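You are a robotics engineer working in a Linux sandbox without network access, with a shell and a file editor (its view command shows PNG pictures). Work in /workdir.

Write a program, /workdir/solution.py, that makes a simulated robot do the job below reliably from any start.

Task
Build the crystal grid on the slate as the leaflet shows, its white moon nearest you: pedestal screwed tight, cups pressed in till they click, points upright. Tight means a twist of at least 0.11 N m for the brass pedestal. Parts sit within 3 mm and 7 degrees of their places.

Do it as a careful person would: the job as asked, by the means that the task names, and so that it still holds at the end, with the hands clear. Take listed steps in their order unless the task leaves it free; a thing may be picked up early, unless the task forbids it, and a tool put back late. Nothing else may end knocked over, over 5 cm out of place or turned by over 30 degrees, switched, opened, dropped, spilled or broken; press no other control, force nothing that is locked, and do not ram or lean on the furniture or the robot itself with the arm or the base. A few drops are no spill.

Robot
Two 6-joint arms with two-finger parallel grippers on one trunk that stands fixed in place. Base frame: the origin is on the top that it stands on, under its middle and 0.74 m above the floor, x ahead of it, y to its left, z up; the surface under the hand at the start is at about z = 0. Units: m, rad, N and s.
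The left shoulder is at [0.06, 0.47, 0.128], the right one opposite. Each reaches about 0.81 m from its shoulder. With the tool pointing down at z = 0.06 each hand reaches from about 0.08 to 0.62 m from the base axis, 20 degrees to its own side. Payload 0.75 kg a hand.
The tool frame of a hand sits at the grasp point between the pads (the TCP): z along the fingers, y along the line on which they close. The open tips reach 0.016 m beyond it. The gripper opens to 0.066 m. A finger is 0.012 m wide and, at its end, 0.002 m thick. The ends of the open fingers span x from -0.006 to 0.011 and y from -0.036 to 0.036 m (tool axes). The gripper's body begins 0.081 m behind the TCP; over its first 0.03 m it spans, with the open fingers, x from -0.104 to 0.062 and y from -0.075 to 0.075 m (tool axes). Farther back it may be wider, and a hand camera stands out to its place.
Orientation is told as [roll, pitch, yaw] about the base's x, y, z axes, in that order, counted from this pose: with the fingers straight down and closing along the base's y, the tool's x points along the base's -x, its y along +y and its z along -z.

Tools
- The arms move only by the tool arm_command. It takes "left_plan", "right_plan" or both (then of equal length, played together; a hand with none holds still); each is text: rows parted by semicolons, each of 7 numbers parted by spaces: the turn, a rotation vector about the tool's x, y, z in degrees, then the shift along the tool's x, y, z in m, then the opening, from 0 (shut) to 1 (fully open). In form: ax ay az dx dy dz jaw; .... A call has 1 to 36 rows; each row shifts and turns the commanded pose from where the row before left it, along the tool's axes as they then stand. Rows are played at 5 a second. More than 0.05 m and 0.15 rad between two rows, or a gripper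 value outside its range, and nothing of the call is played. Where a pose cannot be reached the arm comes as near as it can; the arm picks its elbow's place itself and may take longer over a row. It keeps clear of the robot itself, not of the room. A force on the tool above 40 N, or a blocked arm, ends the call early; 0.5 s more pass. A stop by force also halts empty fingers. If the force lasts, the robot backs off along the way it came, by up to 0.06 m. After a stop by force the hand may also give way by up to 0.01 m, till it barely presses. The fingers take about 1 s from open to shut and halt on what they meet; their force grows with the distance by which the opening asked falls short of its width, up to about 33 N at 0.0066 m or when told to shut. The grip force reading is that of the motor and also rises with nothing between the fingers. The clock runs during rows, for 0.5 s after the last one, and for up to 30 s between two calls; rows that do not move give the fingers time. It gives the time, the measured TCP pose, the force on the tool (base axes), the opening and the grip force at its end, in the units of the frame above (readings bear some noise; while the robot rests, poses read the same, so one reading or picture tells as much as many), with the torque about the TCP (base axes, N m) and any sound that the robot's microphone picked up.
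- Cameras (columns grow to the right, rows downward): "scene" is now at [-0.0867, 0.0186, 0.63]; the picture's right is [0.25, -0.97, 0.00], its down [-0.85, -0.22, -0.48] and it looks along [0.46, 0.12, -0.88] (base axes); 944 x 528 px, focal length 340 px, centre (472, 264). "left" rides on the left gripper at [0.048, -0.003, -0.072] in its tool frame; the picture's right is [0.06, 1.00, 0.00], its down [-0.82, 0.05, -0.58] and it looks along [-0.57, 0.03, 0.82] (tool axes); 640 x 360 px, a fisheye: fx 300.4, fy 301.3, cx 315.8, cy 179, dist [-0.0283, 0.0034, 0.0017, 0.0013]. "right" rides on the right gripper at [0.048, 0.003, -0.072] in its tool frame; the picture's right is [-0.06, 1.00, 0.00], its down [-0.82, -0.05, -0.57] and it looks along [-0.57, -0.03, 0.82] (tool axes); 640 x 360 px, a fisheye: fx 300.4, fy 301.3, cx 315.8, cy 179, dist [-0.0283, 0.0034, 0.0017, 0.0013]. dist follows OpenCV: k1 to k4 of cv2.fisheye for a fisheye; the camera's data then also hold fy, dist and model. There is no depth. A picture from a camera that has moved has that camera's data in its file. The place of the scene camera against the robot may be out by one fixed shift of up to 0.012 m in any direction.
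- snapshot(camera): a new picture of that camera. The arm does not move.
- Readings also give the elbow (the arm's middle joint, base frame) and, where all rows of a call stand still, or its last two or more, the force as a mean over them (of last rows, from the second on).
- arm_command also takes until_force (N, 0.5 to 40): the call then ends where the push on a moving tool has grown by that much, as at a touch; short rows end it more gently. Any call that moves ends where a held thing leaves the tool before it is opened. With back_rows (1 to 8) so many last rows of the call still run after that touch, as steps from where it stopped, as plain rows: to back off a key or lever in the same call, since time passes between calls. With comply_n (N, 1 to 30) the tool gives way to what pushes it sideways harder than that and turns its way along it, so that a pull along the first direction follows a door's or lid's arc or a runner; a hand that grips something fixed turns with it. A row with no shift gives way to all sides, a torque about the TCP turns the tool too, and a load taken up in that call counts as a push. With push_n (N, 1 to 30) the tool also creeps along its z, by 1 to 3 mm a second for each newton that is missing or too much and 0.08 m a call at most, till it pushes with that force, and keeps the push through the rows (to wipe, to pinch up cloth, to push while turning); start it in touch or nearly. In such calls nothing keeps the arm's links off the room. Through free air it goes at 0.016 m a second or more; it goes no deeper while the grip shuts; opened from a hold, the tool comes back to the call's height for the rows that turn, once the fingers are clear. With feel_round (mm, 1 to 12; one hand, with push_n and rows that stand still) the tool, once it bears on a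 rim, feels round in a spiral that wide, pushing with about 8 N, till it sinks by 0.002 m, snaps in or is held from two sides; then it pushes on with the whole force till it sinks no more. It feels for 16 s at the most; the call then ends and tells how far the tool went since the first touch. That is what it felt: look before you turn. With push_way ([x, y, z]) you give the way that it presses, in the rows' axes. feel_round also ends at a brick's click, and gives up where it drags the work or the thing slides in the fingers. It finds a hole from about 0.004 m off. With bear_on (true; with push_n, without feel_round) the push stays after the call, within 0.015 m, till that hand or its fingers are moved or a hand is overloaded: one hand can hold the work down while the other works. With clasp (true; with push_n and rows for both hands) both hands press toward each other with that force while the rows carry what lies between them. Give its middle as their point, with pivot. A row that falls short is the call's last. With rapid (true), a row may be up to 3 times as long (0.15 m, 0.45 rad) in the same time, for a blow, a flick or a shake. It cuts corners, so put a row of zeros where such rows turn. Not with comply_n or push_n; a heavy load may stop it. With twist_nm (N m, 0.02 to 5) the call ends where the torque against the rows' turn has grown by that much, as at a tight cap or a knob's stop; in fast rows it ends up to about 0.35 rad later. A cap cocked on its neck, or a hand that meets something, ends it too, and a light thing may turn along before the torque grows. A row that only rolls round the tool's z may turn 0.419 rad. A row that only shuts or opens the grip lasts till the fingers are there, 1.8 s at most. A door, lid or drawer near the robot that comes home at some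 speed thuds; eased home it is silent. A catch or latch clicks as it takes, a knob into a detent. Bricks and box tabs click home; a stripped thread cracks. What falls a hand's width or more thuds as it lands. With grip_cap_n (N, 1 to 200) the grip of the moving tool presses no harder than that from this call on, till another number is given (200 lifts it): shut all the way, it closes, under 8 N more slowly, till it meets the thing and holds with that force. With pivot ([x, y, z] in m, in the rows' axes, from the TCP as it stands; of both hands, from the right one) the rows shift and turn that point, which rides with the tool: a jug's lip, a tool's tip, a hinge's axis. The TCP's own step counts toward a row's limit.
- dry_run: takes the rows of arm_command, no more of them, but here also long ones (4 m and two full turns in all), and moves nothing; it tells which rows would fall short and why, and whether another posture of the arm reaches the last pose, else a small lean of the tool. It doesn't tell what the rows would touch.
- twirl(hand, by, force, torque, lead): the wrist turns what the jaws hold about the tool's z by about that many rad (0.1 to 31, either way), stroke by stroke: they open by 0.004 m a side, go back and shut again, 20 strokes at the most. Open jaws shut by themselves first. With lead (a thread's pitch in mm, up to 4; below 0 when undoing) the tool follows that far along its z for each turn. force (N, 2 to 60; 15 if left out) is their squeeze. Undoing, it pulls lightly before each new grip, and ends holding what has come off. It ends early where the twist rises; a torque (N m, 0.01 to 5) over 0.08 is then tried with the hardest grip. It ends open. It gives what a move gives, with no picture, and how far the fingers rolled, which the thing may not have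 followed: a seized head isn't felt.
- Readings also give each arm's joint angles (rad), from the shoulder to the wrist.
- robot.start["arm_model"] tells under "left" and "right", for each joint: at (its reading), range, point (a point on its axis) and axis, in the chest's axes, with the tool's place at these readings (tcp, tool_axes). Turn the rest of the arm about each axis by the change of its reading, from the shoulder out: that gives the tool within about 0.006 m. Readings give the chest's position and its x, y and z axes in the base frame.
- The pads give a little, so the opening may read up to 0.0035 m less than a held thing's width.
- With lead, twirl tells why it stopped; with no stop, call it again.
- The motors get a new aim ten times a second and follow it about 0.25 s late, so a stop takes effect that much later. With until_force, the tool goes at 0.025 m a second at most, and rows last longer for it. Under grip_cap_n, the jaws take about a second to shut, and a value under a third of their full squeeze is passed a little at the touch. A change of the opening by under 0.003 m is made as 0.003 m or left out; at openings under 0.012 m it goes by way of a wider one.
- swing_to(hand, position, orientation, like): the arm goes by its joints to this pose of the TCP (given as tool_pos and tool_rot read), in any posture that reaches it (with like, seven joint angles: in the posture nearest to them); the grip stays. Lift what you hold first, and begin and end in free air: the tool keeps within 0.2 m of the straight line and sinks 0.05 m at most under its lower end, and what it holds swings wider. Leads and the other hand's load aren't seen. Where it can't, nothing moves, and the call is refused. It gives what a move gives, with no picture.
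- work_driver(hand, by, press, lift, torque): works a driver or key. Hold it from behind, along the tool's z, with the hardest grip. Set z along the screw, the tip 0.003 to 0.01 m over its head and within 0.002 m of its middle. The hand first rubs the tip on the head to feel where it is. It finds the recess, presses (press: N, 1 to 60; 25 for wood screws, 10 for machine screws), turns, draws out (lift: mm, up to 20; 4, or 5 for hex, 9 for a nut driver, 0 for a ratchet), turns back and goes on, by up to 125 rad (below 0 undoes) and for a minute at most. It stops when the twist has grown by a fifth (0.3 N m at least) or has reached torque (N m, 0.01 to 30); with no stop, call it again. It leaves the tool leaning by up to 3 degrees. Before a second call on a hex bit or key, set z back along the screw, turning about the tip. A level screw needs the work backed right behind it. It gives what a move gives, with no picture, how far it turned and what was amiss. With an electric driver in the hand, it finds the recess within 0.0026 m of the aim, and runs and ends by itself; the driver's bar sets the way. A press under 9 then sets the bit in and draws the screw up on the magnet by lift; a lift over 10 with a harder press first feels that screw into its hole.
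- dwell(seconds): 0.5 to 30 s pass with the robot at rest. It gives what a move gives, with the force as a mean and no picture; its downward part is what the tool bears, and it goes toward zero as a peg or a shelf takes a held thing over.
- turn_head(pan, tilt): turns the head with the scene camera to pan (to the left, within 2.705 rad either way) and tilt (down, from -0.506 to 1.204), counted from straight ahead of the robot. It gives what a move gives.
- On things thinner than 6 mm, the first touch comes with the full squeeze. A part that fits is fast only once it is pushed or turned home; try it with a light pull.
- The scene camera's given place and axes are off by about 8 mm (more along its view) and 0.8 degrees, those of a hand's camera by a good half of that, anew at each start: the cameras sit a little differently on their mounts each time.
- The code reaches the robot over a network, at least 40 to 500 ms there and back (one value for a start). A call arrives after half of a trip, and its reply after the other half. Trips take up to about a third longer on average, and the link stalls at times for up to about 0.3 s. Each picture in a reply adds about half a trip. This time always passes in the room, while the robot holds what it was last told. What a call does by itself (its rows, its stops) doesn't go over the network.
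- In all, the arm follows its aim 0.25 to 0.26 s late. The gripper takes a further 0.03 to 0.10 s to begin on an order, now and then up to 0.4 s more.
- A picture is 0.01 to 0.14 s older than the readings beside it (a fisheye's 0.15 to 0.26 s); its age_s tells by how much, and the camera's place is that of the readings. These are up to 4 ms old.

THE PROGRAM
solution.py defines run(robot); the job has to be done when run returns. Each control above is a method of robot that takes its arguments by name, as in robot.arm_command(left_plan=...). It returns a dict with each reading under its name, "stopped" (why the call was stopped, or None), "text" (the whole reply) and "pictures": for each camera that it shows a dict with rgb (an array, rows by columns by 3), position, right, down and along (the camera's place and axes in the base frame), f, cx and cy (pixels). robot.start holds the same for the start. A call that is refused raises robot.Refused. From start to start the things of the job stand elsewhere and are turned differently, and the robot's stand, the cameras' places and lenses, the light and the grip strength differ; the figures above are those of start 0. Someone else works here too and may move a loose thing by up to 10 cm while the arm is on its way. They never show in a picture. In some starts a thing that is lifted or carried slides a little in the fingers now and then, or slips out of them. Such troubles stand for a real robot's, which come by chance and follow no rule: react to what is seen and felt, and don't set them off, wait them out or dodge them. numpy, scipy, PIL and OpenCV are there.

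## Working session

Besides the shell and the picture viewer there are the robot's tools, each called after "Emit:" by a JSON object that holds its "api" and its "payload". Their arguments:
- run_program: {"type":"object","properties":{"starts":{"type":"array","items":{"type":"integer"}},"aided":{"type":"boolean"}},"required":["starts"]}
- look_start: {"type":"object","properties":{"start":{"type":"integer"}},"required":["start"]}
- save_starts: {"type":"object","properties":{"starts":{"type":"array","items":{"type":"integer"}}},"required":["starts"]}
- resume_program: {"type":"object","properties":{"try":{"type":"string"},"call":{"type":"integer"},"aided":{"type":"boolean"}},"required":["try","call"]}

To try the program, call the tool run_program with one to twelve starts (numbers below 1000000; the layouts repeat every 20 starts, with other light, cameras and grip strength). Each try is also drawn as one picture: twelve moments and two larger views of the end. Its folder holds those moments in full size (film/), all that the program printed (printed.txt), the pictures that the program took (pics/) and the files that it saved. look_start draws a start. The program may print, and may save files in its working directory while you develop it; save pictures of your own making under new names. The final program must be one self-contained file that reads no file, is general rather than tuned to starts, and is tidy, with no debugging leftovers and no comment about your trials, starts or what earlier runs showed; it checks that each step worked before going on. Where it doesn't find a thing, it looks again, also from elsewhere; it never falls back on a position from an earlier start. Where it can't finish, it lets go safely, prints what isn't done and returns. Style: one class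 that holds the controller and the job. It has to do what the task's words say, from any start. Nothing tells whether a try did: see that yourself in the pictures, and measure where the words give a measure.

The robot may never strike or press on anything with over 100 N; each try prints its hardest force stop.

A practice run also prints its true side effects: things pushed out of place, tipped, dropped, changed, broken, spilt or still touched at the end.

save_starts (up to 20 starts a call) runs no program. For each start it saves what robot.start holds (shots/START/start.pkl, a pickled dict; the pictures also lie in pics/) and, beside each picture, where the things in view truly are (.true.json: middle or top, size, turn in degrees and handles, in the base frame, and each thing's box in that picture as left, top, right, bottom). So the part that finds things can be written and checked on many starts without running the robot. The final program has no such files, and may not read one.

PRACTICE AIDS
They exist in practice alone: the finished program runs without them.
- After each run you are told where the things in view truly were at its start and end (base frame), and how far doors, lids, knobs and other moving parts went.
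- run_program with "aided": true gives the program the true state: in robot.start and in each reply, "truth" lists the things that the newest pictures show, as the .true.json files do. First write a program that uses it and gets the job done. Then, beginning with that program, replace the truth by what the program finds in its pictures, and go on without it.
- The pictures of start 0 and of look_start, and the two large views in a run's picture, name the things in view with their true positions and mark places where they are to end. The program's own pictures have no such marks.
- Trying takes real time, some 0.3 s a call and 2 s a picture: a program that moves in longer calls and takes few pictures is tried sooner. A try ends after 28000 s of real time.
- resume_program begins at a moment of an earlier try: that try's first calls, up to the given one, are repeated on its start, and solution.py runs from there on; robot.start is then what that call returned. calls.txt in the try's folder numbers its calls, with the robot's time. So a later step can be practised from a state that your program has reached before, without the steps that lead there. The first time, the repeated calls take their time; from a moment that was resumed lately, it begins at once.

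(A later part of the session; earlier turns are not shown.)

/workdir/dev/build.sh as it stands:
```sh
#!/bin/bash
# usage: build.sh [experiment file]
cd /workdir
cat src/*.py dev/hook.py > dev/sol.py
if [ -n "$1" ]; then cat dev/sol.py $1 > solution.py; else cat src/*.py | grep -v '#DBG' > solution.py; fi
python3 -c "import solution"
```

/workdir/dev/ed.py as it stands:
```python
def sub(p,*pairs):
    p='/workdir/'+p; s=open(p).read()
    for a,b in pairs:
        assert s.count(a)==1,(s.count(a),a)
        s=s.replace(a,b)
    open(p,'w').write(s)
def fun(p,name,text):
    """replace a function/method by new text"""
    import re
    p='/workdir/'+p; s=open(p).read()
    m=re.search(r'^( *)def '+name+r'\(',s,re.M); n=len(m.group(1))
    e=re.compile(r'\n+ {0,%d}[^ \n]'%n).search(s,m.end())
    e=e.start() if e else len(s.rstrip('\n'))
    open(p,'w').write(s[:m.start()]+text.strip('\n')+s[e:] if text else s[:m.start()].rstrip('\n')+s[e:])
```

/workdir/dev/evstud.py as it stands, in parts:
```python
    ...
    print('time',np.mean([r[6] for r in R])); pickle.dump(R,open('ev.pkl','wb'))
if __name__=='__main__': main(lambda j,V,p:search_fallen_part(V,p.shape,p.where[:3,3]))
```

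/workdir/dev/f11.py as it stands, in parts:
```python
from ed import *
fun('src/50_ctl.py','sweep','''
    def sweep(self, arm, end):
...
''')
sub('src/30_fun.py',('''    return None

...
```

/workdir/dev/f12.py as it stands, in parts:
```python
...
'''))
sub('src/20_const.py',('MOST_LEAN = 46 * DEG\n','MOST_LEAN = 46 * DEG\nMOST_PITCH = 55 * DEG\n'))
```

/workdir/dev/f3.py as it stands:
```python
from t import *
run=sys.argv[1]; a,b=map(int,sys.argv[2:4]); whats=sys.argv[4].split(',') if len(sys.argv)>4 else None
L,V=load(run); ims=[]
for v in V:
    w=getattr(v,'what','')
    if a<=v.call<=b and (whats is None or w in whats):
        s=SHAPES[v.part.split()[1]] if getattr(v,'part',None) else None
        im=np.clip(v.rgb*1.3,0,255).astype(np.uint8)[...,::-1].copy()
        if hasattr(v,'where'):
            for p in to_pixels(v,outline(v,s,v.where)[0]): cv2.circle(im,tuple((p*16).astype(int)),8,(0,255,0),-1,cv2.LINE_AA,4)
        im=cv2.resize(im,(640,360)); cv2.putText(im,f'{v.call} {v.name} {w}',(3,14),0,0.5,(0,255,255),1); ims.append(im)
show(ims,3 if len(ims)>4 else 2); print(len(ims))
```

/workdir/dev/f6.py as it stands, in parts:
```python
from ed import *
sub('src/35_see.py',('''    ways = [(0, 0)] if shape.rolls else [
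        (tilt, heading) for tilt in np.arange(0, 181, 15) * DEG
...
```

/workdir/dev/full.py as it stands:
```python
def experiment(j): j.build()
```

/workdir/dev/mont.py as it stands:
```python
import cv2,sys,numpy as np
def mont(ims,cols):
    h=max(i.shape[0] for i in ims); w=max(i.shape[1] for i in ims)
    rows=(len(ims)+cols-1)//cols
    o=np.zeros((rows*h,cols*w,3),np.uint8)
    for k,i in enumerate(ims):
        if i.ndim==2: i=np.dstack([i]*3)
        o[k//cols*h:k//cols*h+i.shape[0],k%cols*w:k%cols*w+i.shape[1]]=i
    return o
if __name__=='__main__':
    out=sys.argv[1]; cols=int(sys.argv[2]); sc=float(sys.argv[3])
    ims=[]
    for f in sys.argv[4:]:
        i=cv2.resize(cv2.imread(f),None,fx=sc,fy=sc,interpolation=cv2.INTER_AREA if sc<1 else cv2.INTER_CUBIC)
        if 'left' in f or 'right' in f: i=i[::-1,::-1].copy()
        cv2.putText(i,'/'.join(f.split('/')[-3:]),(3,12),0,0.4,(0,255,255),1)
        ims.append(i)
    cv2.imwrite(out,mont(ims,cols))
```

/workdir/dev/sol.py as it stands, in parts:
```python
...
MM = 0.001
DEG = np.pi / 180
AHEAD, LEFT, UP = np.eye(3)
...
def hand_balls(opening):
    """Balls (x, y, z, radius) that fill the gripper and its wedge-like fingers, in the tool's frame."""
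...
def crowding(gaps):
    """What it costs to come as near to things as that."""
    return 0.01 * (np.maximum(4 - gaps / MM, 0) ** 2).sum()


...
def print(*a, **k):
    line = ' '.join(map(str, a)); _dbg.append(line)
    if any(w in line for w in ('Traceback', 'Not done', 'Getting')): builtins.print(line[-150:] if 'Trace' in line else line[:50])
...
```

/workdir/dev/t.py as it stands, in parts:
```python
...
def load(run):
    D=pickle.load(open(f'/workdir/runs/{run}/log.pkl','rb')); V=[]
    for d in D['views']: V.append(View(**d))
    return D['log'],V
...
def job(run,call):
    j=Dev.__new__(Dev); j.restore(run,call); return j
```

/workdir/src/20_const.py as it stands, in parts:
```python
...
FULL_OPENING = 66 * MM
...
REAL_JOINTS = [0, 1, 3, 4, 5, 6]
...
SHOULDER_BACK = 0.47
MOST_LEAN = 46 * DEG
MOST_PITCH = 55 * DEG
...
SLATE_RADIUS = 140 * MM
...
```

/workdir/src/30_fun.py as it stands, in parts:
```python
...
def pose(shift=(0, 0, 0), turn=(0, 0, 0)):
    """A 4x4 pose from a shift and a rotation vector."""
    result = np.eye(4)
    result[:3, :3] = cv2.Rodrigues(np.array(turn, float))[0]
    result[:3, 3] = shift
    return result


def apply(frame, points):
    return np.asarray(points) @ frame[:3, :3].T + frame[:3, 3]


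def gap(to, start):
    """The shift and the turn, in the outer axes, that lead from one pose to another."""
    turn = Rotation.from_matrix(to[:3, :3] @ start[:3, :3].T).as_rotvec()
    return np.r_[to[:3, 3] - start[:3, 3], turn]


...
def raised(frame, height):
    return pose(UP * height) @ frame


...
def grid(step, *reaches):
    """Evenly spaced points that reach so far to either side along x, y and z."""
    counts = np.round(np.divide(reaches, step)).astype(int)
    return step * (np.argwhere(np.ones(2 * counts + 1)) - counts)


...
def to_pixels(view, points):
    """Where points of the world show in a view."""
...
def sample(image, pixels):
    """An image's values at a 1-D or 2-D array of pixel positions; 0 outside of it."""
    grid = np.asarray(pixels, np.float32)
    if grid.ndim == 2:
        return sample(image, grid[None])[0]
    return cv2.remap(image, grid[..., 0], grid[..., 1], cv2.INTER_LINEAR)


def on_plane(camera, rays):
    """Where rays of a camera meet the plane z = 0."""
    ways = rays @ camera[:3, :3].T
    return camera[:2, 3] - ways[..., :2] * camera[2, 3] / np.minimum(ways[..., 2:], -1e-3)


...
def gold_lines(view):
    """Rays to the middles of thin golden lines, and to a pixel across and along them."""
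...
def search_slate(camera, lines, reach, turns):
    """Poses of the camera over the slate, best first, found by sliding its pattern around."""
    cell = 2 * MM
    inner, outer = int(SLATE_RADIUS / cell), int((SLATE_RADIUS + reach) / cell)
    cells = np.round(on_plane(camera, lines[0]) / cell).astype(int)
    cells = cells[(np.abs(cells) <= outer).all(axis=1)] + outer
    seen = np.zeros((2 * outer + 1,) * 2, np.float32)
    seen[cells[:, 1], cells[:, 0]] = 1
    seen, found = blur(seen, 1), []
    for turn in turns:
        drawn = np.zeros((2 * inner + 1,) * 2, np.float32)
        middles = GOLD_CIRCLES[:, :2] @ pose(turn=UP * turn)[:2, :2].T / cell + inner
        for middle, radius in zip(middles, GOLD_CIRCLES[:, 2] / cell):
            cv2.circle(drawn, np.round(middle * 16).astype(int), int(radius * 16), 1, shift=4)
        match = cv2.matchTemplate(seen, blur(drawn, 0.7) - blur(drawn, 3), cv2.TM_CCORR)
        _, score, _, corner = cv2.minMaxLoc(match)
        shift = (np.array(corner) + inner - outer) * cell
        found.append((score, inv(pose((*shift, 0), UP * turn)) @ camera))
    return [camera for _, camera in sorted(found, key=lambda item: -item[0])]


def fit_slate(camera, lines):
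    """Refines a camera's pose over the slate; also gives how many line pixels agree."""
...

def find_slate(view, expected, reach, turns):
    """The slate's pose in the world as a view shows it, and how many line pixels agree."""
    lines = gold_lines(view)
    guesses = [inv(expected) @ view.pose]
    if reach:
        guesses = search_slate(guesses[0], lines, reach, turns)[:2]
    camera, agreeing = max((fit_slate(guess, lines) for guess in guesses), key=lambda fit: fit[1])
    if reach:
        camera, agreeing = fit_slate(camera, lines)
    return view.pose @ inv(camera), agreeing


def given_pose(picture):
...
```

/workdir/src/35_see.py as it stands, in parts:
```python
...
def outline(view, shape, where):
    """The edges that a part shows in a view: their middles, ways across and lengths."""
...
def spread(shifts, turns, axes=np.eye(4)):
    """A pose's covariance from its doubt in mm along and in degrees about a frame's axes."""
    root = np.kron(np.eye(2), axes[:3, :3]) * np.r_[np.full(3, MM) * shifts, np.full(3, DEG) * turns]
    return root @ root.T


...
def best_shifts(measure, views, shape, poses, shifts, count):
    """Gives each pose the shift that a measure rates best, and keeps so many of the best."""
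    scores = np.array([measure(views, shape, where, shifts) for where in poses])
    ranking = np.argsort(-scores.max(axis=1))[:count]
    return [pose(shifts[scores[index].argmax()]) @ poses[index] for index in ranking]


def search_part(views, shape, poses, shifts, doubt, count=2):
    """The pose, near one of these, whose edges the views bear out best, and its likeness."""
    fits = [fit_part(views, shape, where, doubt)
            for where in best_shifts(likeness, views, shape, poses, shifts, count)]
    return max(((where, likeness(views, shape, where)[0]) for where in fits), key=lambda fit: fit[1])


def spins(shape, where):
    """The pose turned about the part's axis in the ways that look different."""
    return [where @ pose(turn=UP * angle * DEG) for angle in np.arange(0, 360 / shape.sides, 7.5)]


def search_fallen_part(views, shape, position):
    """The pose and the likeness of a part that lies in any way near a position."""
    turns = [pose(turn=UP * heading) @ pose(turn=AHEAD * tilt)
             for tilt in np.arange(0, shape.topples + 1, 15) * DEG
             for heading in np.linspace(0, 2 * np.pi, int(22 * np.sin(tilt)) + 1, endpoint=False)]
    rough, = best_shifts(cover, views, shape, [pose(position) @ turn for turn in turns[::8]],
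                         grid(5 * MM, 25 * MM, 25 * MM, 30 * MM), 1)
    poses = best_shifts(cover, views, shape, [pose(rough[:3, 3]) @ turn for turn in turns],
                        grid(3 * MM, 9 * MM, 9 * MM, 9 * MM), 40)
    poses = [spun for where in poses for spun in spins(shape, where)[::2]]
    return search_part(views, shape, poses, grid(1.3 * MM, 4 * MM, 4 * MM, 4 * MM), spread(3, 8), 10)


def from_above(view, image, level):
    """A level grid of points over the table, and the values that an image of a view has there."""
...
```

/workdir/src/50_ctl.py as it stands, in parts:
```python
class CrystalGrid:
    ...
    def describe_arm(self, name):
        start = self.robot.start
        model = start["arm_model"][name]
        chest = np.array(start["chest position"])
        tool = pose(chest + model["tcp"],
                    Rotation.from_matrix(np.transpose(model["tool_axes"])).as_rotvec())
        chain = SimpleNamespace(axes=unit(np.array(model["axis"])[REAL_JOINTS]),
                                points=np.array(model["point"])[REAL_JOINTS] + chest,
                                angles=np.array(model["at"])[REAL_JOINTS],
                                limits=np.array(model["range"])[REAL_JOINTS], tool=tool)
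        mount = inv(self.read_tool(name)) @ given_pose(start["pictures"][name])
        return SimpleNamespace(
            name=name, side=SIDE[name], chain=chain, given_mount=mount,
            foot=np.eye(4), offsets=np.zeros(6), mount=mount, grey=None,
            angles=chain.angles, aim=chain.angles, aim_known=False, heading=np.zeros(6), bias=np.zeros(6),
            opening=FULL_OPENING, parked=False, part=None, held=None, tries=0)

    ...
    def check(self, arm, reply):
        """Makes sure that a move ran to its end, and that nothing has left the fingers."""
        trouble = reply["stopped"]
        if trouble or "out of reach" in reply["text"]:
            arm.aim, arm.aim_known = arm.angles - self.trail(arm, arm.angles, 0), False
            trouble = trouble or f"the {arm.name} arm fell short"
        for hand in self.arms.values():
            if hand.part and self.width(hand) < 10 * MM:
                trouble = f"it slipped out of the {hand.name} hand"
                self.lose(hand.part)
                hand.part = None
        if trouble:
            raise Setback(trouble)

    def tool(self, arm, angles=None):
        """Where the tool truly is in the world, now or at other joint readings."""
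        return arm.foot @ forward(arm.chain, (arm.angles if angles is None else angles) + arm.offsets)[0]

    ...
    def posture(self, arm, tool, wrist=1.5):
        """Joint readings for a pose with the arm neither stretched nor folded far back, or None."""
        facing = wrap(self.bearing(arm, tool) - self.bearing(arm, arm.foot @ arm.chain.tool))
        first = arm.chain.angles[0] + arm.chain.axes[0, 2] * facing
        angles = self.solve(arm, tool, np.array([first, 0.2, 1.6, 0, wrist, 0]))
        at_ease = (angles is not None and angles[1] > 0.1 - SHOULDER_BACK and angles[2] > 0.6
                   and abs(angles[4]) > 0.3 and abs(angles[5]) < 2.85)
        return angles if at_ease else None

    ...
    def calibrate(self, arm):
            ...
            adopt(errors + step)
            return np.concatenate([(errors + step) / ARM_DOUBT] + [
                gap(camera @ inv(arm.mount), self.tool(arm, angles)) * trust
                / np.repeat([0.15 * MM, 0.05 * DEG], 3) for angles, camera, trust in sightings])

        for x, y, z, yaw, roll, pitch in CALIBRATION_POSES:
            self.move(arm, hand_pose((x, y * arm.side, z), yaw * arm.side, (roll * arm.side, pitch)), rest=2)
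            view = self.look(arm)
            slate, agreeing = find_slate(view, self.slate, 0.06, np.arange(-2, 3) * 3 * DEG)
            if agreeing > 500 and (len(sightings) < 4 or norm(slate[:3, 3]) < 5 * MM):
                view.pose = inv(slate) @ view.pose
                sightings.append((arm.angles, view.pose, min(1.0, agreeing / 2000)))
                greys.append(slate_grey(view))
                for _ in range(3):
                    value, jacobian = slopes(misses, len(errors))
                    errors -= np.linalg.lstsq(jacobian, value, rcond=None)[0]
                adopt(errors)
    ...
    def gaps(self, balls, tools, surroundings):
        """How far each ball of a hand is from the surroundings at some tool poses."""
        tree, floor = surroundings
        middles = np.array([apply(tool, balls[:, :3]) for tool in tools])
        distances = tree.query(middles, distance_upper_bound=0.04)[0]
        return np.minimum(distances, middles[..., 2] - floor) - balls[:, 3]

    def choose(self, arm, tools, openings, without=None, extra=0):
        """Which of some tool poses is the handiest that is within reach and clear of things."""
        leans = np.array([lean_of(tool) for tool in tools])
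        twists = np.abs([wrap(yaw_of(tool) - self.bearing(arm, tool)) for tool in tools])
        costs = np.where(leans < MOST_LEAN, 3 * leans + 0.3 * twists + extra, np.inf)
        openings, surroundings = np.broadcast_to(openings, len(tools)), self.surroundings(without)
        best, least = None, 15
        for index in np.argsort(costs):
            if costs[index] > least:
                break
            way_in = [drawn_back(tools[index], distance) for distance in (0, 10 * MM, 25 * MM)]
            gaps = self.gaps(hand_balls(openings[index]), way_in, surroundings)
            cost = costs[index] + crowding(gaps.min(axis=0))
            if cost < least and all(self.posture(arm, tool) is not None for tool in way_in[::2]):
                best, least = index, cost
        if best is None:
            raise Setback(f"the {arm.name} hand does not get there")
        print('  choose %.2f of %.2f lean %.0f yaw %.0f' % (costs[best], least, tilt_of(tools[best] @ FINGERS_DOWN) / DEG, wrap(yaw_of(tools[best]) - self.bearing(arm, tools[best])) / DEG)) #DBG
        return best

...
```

View /workdir/dev/m1.jpg

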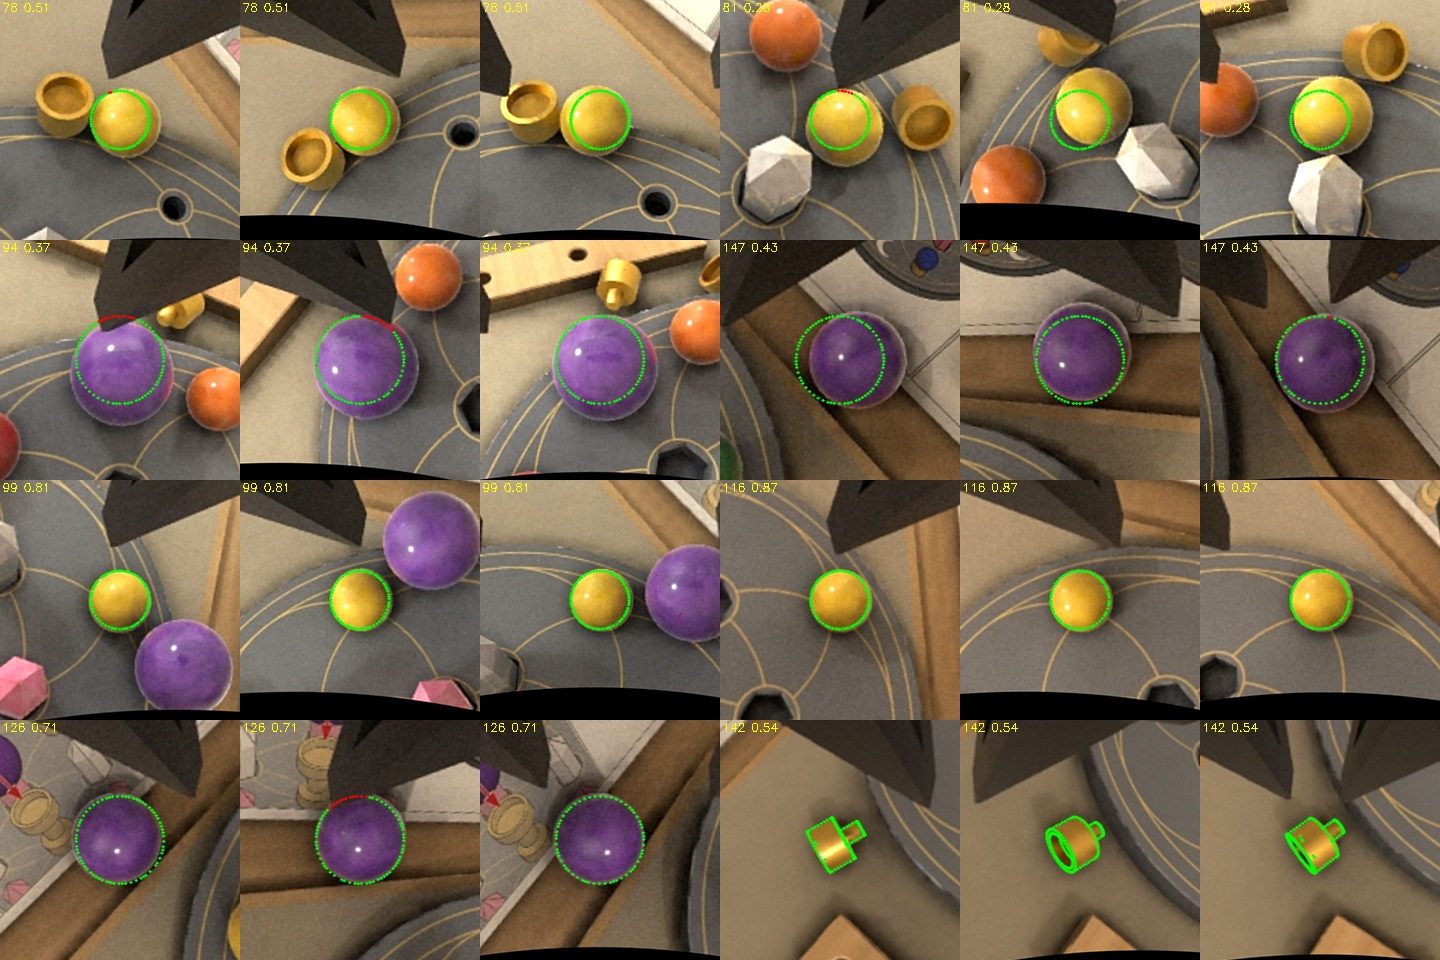

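```bash
cd /workdir/dev; cp ev.pkl ev0.pkl; cat > e.py <<'E'
from ed import *
fun('src/35_see.py','cover','''
def tints_within(view, shape, where, shifts):
    """For each shift of a part, a view's tint at points spread evenly within its outline."""
    points = apply(where, 0.9 * shape.skin)
    cell = view.focal * shape.radius / 4 / norm(where[:3, 3] - view.pose[:3, 3])
    cells = np.round(to_pixels(view, points) / cell) @ (1, 1000)
    points = points[np.unique(cells, return_index=True)[1]]
    return sample(view.tint, to_pixels(view, points + shifts[:, None]))


def cover(views, shape, where, shifts=np.zeros((1, 3))):
    """For each shift of a part, the mean of the views' tint within its outline."""
    return np.hstack([tints_within(view, shape, where, shifts) for view in views]).mean(axis=1)


def covered_area(views, shape, where, shifts):
    """For each shift of a part, how much of the views' tint its outline takes in."""
    return sum(tints_within(view, shape, where, shifts).sum(axis=1)
               / norm(where[:3, 3] + shifts - view.pose[:3, 3], axis=1) ** 2 for view in views)
''')
fun('src/35_see.py','search_fallen_part','''
def search_fallen_part(views, shape, position):
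    """The pose and the likeness of a part that lies in any way near a position."""
    turns = [pose(turn=UP * heading) @ pose(turn=AHEAD * tilt)
             for tilt in np.arange(0, shape.topples + 1, 15) * DEG
             for heading in np.linspace(0, 2 * np.pi, int(22 * np.sin(tilt)) + 1, endpoint=False)]
    rough, = best_shifts(covered_area, views, shape, [pose(position) @ turn for turn in turns[::8]],
                         grid(5 * MM, 25 * MM, 25 * MM, 30 * MM), 1)
    poses = [spun for measure in (cover, covered_area)
             for where in best_shifts(measure, views, shape, [pose(rough[:3, 3]) @ turn for turn in turns],
                                      grid(3 * MM, 9 * MM, 9 * MM, 9 * MM), 24)
             for spun in spins(shape, where)[::2]]
    return search_part(views, shape, poses, grid(1.3 * MM, 4 * MM, 4 * MM, 4 * MM), spread(3, 8), 10)
''')
fun('src/30_fun.py','find_slate','''
def find_slate(view, expected, reach, turns):
    """The slate's pose in the world as a view shows it, and how many line pixels agree."""
    lines = gold_lines(view)
    guesses = [inv(expected) @ view.pose]
    if reach:
        guesses = [fit_slate(search_slate(raised(guesses[0], rise * MM), lines, reach, turns), lines)[0]
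                   for rise in (-24, -12, 0, 12, 24)]
    camera, agreeing = max((fit_slate(guess, lines) for guess in guesses), key=lambda fit: fit[1])
    on_slate = (norm(on_plane(camera, lines[0]), axis=1) < SLATE_RADIUS - 3 * MM).sum()
    return view.pose @ inv(camera), agreeing * (agreeing > 0.4 * on_slate)
''')
sub('src/30_fun.py',('"""Poses of the camera over the slate, best first, found by sliding its pattern around."""','"""The camera\'s pose over the slate, found by sliding and turning the pattern."""'),
('    return [camera for _, camera in sorted(found, key=lambda item: -item[0])]','    return max(found, key=lambda item: item[0])[1]'))
E
python3 e.py; ./build.sh dev/full.py; cat > evstud2.py <<'E'
from evstud import *
import evstud
R0={r[0]:r for r in pickle.load(open('ev0.pkl','rb'))}
evstud.FIT=lambda j,V,p:search_fallen_part(V,p.shape,p.where[:3,3])
idx=[i for i in range(len(S)) if not (14<i<46 or 50<i<66)]
R=Pool(2).map(one,idx,1); pickle.dump(R,open('ev.pkl','wb'))
for r in R:
    o=R0[r[0]]; d=norm(r[7][:3,3]-o[7][:3,3])/MM; a=np.arccos(min(1,r[7][:3,2]@o[7][:3,2]))/DEG
    if d>1.5 or a>5 or r[2]<0.5: print(r[0],r[1],'%.2f -> %.2f  d %.1f a %.0f'%(o[2],r[2],d,a), r[3] and round(r[3]))
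print(np.mean([r[6] for r in R]))
E
export OMP_NUM_THREADS=1 OPENBLAS_NUM_THREADS=1; time python3 evstud2.py
```

```text
10 brass cup 0.28 -> 0.40  d 23.0 a 170 202
11 brass cup 0.43 -> 0.43  d 0.1 a 0 205
12 brass cup 0.48 -> 0.48  d 0.1 a 0 211
13 brass cup 0.48 -> 0.50  d 10.7 a 173 211
14 brass cup 0.50 -> 0.50  d 0.4 a 9 204
78 yellow ball 0.51 -> 0.81  d 21.9 a 1 3
81 yellow ball 0.28 -> 0.77  d 45.2 a 1 1
94 purple amethyst 0.37 -> 0.70  d 29.7 a 1 1
97 purple amethyst 0.65 -> 0.72  d 3.3 a 2 2
99 yellow ball 0.81 -> 0.83  d 2.8 a 2 3
116 yellow ball 0.87 -> 0.87  d 2.6 a 0 3
119 yellow ball 0.88 -> 0.88  d 2.1 a 0 3
126 purple amethyst 0.71 -> 0.77  d 5.3 a 3 1
146 white point 0.69 -> 0.60  d 13.2 a 179 13
147 purple amethyst 0.43 -> 0.80  d 17.6 a 3 3
148 purple amethyst 0.80 -> 0.81  d 1.6 a 4 2
150 brass cup 0.64 -> 0.72  d 3.2 a 14 173
184 brass pedestal 0.45 -> 0.45  d 0.0 a 0 1
189 brass pedestal 0.31 -> 0.53  d 16.6 a 20 1
190 brass pedestal 0.41 -> 0.57  d 38.4 a 130 2
193 brass cup 0.66 -> 0.63  d 1.4 a 6 2
208 brass pedestal 0.14 -> 0.28  d 61.2 a 21 135
6.356204253532936
real	9m17.614s
user	18m9.656s
sys	0m7.273s
```

```bash
cd /workdir/dev; sed -i 's/grid(3 \* MM, 9 \* MM, 9 \* MM, 9 \* MM), 24)/grid(3 * MM, 9 * MM, 9 * MM, 9 * MM), 40)/' ../src/35_see.py; ./build.sh dev/full.py; sed 's/^idx=.*/idx=[146,193,189,190,150,184]/' evstud2.py > e3.py; OMP_NUM_THREADS=1 python3 e3.py; grep -n -B14 -A12 -m1 "blocked" ../runs/024_start13/dbg.txt | cut -c1-260; grep -n "blocked\|fell short\|out of reach" ../runs/024_start13/dbg.txt | cut -c1-230 | head -20
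```

```text
146 white point 0.69 -> 0.60  d 13.2 a 179 13
189 brass pedestal 0.31 -> 0.53  d 16.6 a 20 1
190 brass pedestal 0.41 -> 0.57  d 38.4 a 130 2
150 brass cup 0.64 -> 0.72  d 3.2 a 14 173
184 brass pedestal 0.45 -> 0.45  d 0.0 a 0 1
10.691502479833332
425- 648  1057s gripped [ 0.1  0.2 -0.2 -0.1  0.   0.1] F [-0.1, -1.7, 4.6] -0.01 w 18.9 33.0
426-  choose 1.16 of 1.16 lean 18 yaw -41
427-DROP white point 0.11 649
428-The white point: it slipped out of the left hand.
429-== white point 651
430-  slate [ 0.2 -0.9  0.2  0.2 -0.2 -0.1] 612
431-  spot white point [-122.   298.    13.5] 56 0.45
432-== white point 656
433-  choose 0.55 of 0.55 lean 6 yaw 45
434-  choose 0.45 of 0.45 lean 0 yaw -87
435-  choose 0.65 of 0.65 lean 12 yaw 3
436-  STUDY white point [-116.5  304.7   -6.3] tilt 89 0.77 0.69
437-  choose 3.93 of 4.54 lean 31 yaw -110
438-  grip pitch 120 cost 1.71 
439:  [663] arm_command ['stops so far: 1', "stopped in row 29 (left hand): the arm was blocked (arm near the robot's body); the commanded pose is now the measured one"]
440-The white point: stopped in row 29 (left hand): the arm was blocked (arm near the robot's body); the commanded pose is now the measured one.
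441-== white point 663
442-  [664] arm_command ['stops so far: 1']
443-  [665] arm_command ['stops so far: 1']
444-  [666] swing_to ['stops so far: 1']
445-  [667] arm_command ['stops so far: 1']
446-  [668] arm_command ['stops so far: 1']
447-  slate [ 0.1 -1.   0.5  0.  -0.2 -0.1] 626
448-== white point 669
449-  choose 0.42 of 0.42 lean 0 yaw 80
450-  [670] arm_command ['stops so far: 1']
451-  choose 0.46 of 0.46 lean 0 yaw -88
439:  [663] arm_command ['stops so far: 1', "stopped in row 29 (left hand): the arm was blocked (arm near the robot's body); the commanded pose is now the measured one"]
440:The white point: stopped in row 29 (left hand): the arm was blocked (arm near the robot's body); the commanded pose is now the measured one.
458:  [676] arm_command ["left hand out of reach, approached as far as the arm can: row 22 (row 22: the arm would meet the robot's body; short by 0.003 m and 0.087 rad)", 'stops so far: 1']
459:The white point: the left arm fell short.
477:  [689] arm_command ["left hand out of reach, approached as far as the arm can: row 24 (row 24: the arm would meet the robot's body; short by 0.002 m and 0.07 rad)", 'stops so far: 1']
478:The white point: the left arm fell short.
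495:  [701] arm_command ["left hand out of reach, approached as far as the arm can: row 23 (row 23: the arm would meet the robot's body; short by 0.003 m and 0.087 rad)", 'stops so far: 1']
496:The white point: the left arm fell short.
514:  [714] arm_command ["left hand out of reach, approached as far as the arm can: row 24 (row 24: the arm would meet the robot's body; short by 0.002 m and 0.052 rad)", 'stops so far: 1']
515:The white point: the left arm fell short.
532:  [726] arm_command ["left hand out of reach, approached as far as the arm can: row 22 (row 22: the arm would meet the robot's body; short by 0.002 m and 0.087 rad)", 'stops so far: 1']
533:The white point: the left arm fell short.
551:  [739] arm_command ["left hand out of reach, approached as far as the arm can: row 21 (row 21: the arm would meet the robot's body; short by 0.001 m and 0.052 rad)", 'stops so far: 1']
552:The white point: the left arm fell short.
569:  [751] arm_command ["left hand out of reach, approached as far as the arm can: row 23 (row 23: the arm would meet the robot's body; short by 0.002 m and 0.052 rad)", 'stops so far: 1']
570:The white point: the left arm fell short.
587:  [763] arm_command ["left hand out of reach, approached as far as the arm can: row 21 (row 21: the arm would meet the robot's body; short by 0.001 m and 0.052 rad)", 'stops so far: 1']
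588:The white point: the left arm fell short.
```

```bash
cd /workdir/dev; cat > f21.py <<'E'
from t import *
import glob,os
np.set_printoptions(precision=2)
def joints(chain,angles):
    frame=np.eye(4); P=[]
    for axis, point, angle in zip(chain.axes, chain.points, angles - chain.angles):
        P.append(apply(frame,point)); link=pose(turn=axis*angle); link[:3,3]=point-link[:3,:3]@point; frame=frame@link
    return np.array(P),frame@chain.tool
def g(chain,q):
    P,T=joints(chain,q); b=hand_balls(0.04); M=apply(T,b[:,:3])
    D=cdist(M,np.linspace(P[1],P[2],21))-b[:,3:]
    i,k=np.unravel_index(D.argmin(),D.shape); return D.min()/MM,b[i]/MM,k
j=job('024_start13',600); c=j.arms['left'].chain; print(c.points,c.axes,c.angles)
L,V=load('024_start13')
for n,e in enumerate(L):
    if 'body' in e['o']['text']:
        q=np.array(e['o']['left_joint angles'])[REAL_JOINTS]; print(n,q,*g(c,q))
G=[]
for d in sorted(glob.glob('../runs/024*')):
    L=pickle.load(open(d+'/log.pkl','rb'))['log']
    for n,e in enumerate(L):
        if 'left_joint angles' in e['o'] and 'body' not in e['o']['text']:
            q=np.array(e['o']['left_joint angles'])[REAL_JOINTS]; G.append((g(c,q)[0],d[-9:],n))
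print([(round(a),b,c) for a,b,c in sorted(G)[:30]])
E
python3 f21.py
```

```text
[[0.06 0.47 0.08]
 [0.06 0.47 0.13]
 [0.19 0.28 0.33]
 [0.3  0.12 0.39]
 [0.35 0.04 0.42]
 [0.35 0.04 0.31]] [[ 0.    0.   -1.  ]
 [ 0.83  0.56  0.  ]
 [ 0.83  0.56  0.  ]
 [-0.54  0.79 -0.3 ]
 [ 0.83  0.56 -0.  ]
 [ 0.01 -0.02  1.  ]] [0.97 0.66 0.6  0.   1.9  0.96]
662 [ 2.14 -0.36  2.65 -0.48  1.18 -0.9 ] 79.13282241903588 [ 10. -60. -96.  20.] 1
675 [ 1.95 -0.36  2.62 -0.39  1.15 -0.55] 71.11684547745091 [ 50. -60. -96.  20.] 1
688 [ 2.13 -0.35  2.61 -0.49  1.24  2.11] 85.86470467975414 [ 10.  60. -96.  20.] 1
700 [ 1.97 -0.37  2.63 -0.41  1.14 -0.59] 70.358704568875 [ 50. -60. -96.  20.] 1
713 [ 2.13 -0.35  2.62 -0.49  1.24  2.11] 84.48927789989825 [ 10.  60. -96.  20.] 1
725 [ 1.96 -0.36  2.62 -0.4   1.15 -0.56] 71.51046754881692 [ 50. -60. -96.  20.] 1
738 [ 2.06 -0.35  2.62 -0.46  1.21  1.93] 81.9604023441381 [ 30.  60. -96.  20.] 0
750 [ 2.1  -0.36  2.62 -0.48  1.24  2.01] 82.09042417970926 [ 30.  60. -96.  20.] 0
762 [ 2.06 -0.34  2.61 -0.45  1.21  1.9 ] 82.37749596652614 [ 50.  60. -96.  20.] 0
[(70, '4_start13', 701), (71, '4_start13', 726), (71, '4_start13', 676), (81, '4_start13', 751), (82, '4_start13', 663), (82, '4_start13', 739), (82, '4_start13', 763), (85, '4_start13', 714), (85, '4_start13', 689), (94, '4_start13', 727), (94, '4_start13', 728), (95, '4_start13', 702), (95, '4_start13', 677), (95, '4_start13', 678), (95, '4_start13', 703), (98, '4_start12', 538), (98, '4_start12', 537), (99, '4_start12', 536), (99, '24_start7', 545), (99, '24_start9', 471), (99, '24_start7', 544), (100, '4_start11', 595), (100, '4_start13', 647), (100, '24_start9', 470), (100, '4_start11', 594), (101, '4_start13', 645), (101, '4_start10', 733), (101, '4_start13', 646), (101, '24_start7',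 546), (101, '24_start8', 463)]
```

```bash
cd /workdir/dev; cat > e.py <<'E'
from ed import *
sub('src/50_ctl.py',
('''        """Joint readings for a pose with the arm neither stretched nor folded far back, or None."""
''','''        """Joint readings for a pose with the arm neither stretched nor folded up, or None."""
        balls, shoulder = hand_balls(FULL_OPENING), apply(inv(tool) @ arm.foot, arm.chain.points[1])
        if (norm(balls[:, :3] - shoulder, axis=1) - balls[:, 3]).min() < SHOULDER_ROOM:
            return None
'''),
('''            trouble = trouble or f"the {arm.name} arm fell short"
''','''            arm.blocked.append(self.tool(arm))
            trouble = trouble or f"the {arm.name} arm fell short"
'''),
('parked=False, part=None, held=None, tries=0)','parked=False, blocked=[], part=None, held=None, tries=0)'),
('''            cost = costs[index] + crowding(gaps.min(axis=0))
''','''            cost = costs[index] + crowding(gaps.min(axis=0))
            cost += 2 * sum(norm(gap(tools[index], tool) / np.repeat([0.1, 0.6], 3)) < 1 for tool in arm.blocked)
'''),
('find_slate(view, self.slate, 0.06, np.arange(-2, 3) * 3 * DEG)','find_slate(view, self.slate, 0.06, np.arange(-2, 3) * 3 * DEG, 0.6)'))
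sub('src/20_const.py',('MOST_LEAN =','SHOULDER_ROOM = 93 * MM\nMOST_LEAN ='))
sub('src/30_fun.py',('def find_slate(view, expected, reach, turns):','def find_slate(view, expected, reach, turns, least_share=0.4):'),('0.4 * on_slate','least_share * on_slate'))
E
python3 e.py; grep -A75 -m1 "== brass pedestal" ../runs/024_start10/dbg.txt | grep -v "choose\|sweep" | cut -c1-170 | tail -42; grep -h SLID ../runs/024_*/dbg.txt | cut -c1-170
```

```text
  held [ 0.9 -0.  -8.2] -> [-0.1 -0.1  0.2  0.  -0.4  0.2] 0.44 | [-0.4 -0.   1.5  0.   0.1  0.1] 0.49 w 14.8 
  offered [-0.3 -0.3 -0.2  0.1  0.1  0.1] 0.62
  near [ 0.6 -0.6  0.4 -0.1  0.2  0.2] 0.55
  76   155s at grasp [-0.9  0.9 -0.6 -0.2 -0.5  0.2] F [-2.6, -4.4, -1.1] 0.05 w 46.0 0.1
  77   161s gripped [-1.2  1.4 -0.4  0.2 -1.   0.6] F [-2.3, -6.4, -0.2] 0.06 w 35.1 32.8
  held [ -1.3   0.  -22.2] -> [ 0.2  0.   0.5 -0.2  1.1  0. ] 0.18 | [ -2.4   0.5   1.3  -0.1 -13.   -0. ] 0.41 w 32.4 SLID
  slate [-0.1  0.1 -0.1 -0.  -0.1  0.1] 2951
  91   183s lined up [ 0.2  0.2 12.7  0.1 -0.1  0. ] F [2.1, 5.1, 0.3] 0.02 w 32.4 33.3
  92   184s sink [-0.   0.8 10.1  0.1  0.1 -0. ] F [0.0, 0.8, 4.4] 0.01 w 32.4 33.1
  93   185s sink [-0.1  0.8 10.1  0.1  0.1 -0. ] F [2.2, 6.2, 3.1] -0.01 w 32.4 33.2
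  94   188s rock [-0.9 -0.1 10.2  0.   0.1 -0.2] F [-3.0, -7.6, 0.4] -0.03 w 32.4 32.8
  95   189s sink [-0.9  0.1 10.1  0.3  0.1 -0.1] F [-0.9, 1.7, 6.6] 0.01 w 32.4 32.6
  96   191s rock [-1.8  0.  10.   0.3  0.2  0. ] F [-2.4, -9.1, 1.5] -0.05 w 32.0 33.3
  97   193s sink [-3.   0.7  9.3  0.6  0.1  0.3] F [-3.0, -3.8, 6.9] -0.06 w 32.0 32.5
  98   195s rock [-2.5  1.6  9.4  0.3 -0.1 -0. ] F [-3.6, -7.4, 1.7] -0.02 w 32.0 33.7
  99   196s sink [-2.4  1.4  9.5  0.5 -0.1  0.1] F [-0.3, 4.6, 13.1] -0.07 w 32.0 32.7
The brass pedestal: it does not go into its seat.
== brass pedestal 99
== brass pedestal 100
  held [  1.2   0.5 -23.6] -> [ 0.4  0.2 -1.  -0.4  0.6 -0.1] 0.38 | [-1.5  0.  -2.   0.  -6.1  0. ] 0.40 w 32.0 
  slate [-0.1 -0.  -0.1  0.   0.   0.1] 3210
 108   206s lined up [ 0.1  0.3 14.   0.2 -0.1 -0. ] F [-1.5, -3.9, 0.2] 0.03 w 32.0 33.2
 109   208s sink [ 0.3 -0.4 10.3 -0.2 -0.  -0. ] F [0.2, 0.3, 0.5] 0.0 w 32.0 33.4
 110   208s sink [ 0.3 -0.4 10.1 -0.1  0.1 -0. ] F [0.3, 2.2, 3.6] -0.02 w 32.0 32.7
 111   211s rock [ 0.2 -0.9 10.2  0.1  0.1 -0.3] F [-2.1, -8.5, 0.5] -0.06 w 32.0 33.2
 112   212s sink [ 0.1 -0.7 10.3  0.1 -0.2 -0.1] F [3.0, 3.9, 12.5] 0.0 w 32.0 33.2
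 113   214s rock [ 0.4 -0.4 10.3  0.1  0.  -0.2] F [-2.1, -8.8, 1.5] -0.06 w 32.0 32.6
 114   216s sink [ 0.4 -0.3 10.3  0.1 -0.2 -0. ] F [0.7, -2.9, 7.9] -0.07 w 32.0 32.4
 115   218s rock [ 0.5 -0.3 10.3  0.3 -0.1 -0.3] F [-3.1, -9.0, 1.7] -0.04 w 32.0 33.0
 116   220s sink [ 0.6 -0.2 10.2  0.3 -0.1 -0.2] F [0.9, -3.4, 9.7] -0.04 w 32.0 33.0
The brass pedestal: it does not go into its seat.
== brass pedestal 116
== brass pedestal 117
  held [  0.8   0.7 -22.6] -> [-0.1  0.3  0.2 -0.3  0.3 -0.1] 0.36 | [-1.5  0.  -0.9 -0.  -5.6 -0. ] 0.38 w 31.6 
  slate [ 0.1  0.2 -0.  -0.  -0.   0.1] 3014
 122   227s lined up [-0.  -0.2 12.2 -0.2  0.   0.1] F [2.3, 6.9, -0.5] 0.01 w 32.0 33.1
 123   228s sink [ 0.1 -0.7  9.6 -0.1 -0.1 -0. ] F [3.4, 6.9, 6.2] -0.01 w 32.0 32.8
 124   229s sink [ 0.2 -0.6  9.5 -0.  -0.2 -0.1] F [1.8, 2.8, 11.3] 0.0 w 32.0 32.8
 125   232s rock [ 0.6 -0.3  9.5  0.3 -0.1 -0.3] F [-3.2, -8.8, 1.0] -0.07 w 31.6 33.2
 126   233s sink [ 0.4  0.4  9.2  0.3 -0.2  0. ] F [1.8, 4.1, 11.1] -0.04 w 31.6 33.3
 127   235s rock [ 0.4  1.4  8.9  0.4 -0.3 -0.3] F [-2.4, -6.6, 0.7] -0.04 w 31.2 33.2
 128   236s sink [ 0.   1.5  8.7  0.7 -0.3  0. ] F [0.7, 3.3, 11.5] 0.01 w 31.2 32.8
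  held [ -1.3   0.  -22.2] -> [ 0.2  0.   0.5 -0.2  1.1  0. ] 0.18 | [ -2.4   0.5   1.3  -0.1 -13.   -0. ] 0.41 w 32.4 SLID
  held [-3.2  0.  -5.1] -> [-1.1 -0.1 -0.1  0.  -0.2  0. ] 0.48 | [-3.   0.   6.   0.   0.1  0. ] 0.70 w 42.5 SLID
  held [  0.3   0.  -16.3] -> [-0.   0.2 -0.6  0.  -0.4  0. ] 0.37 | [ 2.6  0.   2.5  0.2 14.3  0. ] 0.59 w 22.4 SLID
  held [ -0.1   0.  -12.5] -> [0.3 0.2 0.1 0.  1.4 0. ] 0.21 | [-3.5  0.2 10.8 -0.1 -0.2  0. ] 0.52 w 19.1 SLID
  held [ -0.9   0.  -16.6] -> [ 1.2  0.3 -2.1  0.1 -2.9  0. ] 0.34 | [-0.6  0.   4.  -0.1 -0.7  0. ] 0.56 w 22.1 SLID
  held [ -1.3   0.  -23.9] -> [-0.7  0.1  1.9 -0.  -0.2 -0. ] 0.30 | [ -3.4   0.5  -1.1   0.1 -15.9   0. ] 0.49 w 32.2 SLID
  held [ -0.7   0.  -12.2] -> [ 1.3  0.3 -0.   0.   1.3  0. ] 0.18 | [ 1.2  0.3 10.1 -0.9  6.9 -0. ] 0.49 w 19.0 SLID
```

```bash
cd /workdir/dev; ./build.sh dev/full.py; python3 f3.py 024_start10 60 120 held,offered,near,both; grep -A30 -m1 "== brass pedestal" ../runs/024_start10/dbg.txt | grep -v "choose\|sweep" | cut -c1-170 | tail -12; python3 -c "
from t import *
L,V=load('024_start10')
for n in range(60,120):
  for t in L[n]['o'].get('truth',[]):
    if 'pedestal' in t['name'] and L[n]['control']=='snapshot': print(n+1,t['centre'],t['tilt'],t['yaw'])
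"
```

```text
9
  spot brass pedestal [58. 80. 11.] 56 0.41
== brass pedestal 52
  STUDY brass pedestal [56.6 81.  14.9] tilt 86 0.54 0.54
  grip pitch 90 cost 1.36 
  near [-0.2  0.   0.4 -0.4 -0.5 -0.2] 0.55
  64   132s at grasp [ 0.4 -0.5 -0.1 -0.1 -0.  -0. ] F [-0.1, 0.1, -0.5] 0.03 w 28.1 0.0
  65   133s gripped [ 0.5 -0.3  0.  -0.1 -0.  -0. ] F [0.0, 2.4, -0.1] 0.07 w 14.8 32.8
  held [ 0.6  0.  -8. ] -> [-0.3 -0.   0.2  0.   1.3  0.1] 0.44 | [-0.3  0.   0.2  0.   1.1  0.1] 0.44 w 14.8 
  handover cost 0.10 pitch 91 0 [-1. -0.  0.]
  meeting 46 7.9 [ 1.3  0.1  1.6 -0.1  1.   0.2] [0.7 0.1 1.8 1.1 1.2 1.7]
  held [ 0.9 -0.  -8.2] -> [-0.1 -0.1  0.2  0.  -0.4  0.2] 0.44 | [-0.4 -0.   1.5  0.   0.1  0.1] 0.49 w 14.8 
  offered [-0.3 -0.3 -0.2  0.1  0.1  0.1] 0.62
68 [0.199, 0.121, 0.191] 92 -158.0
72 [0.196, 0.003, 0.209] 62 146.0
73 [0.196, 0.003, 0.209] 62 146.0
75 [0.196, 0.003, 0.209] 62 146.0
78 [0.198, 0.004, 0.209] 61 145.0
84 [0.212, 0.002, 0.08] 13 -93.0
102 [0.213, 0.0, 0.079] 15 -108.0
119 [0.213, -0.002, 0.083] 14 -94.0
```

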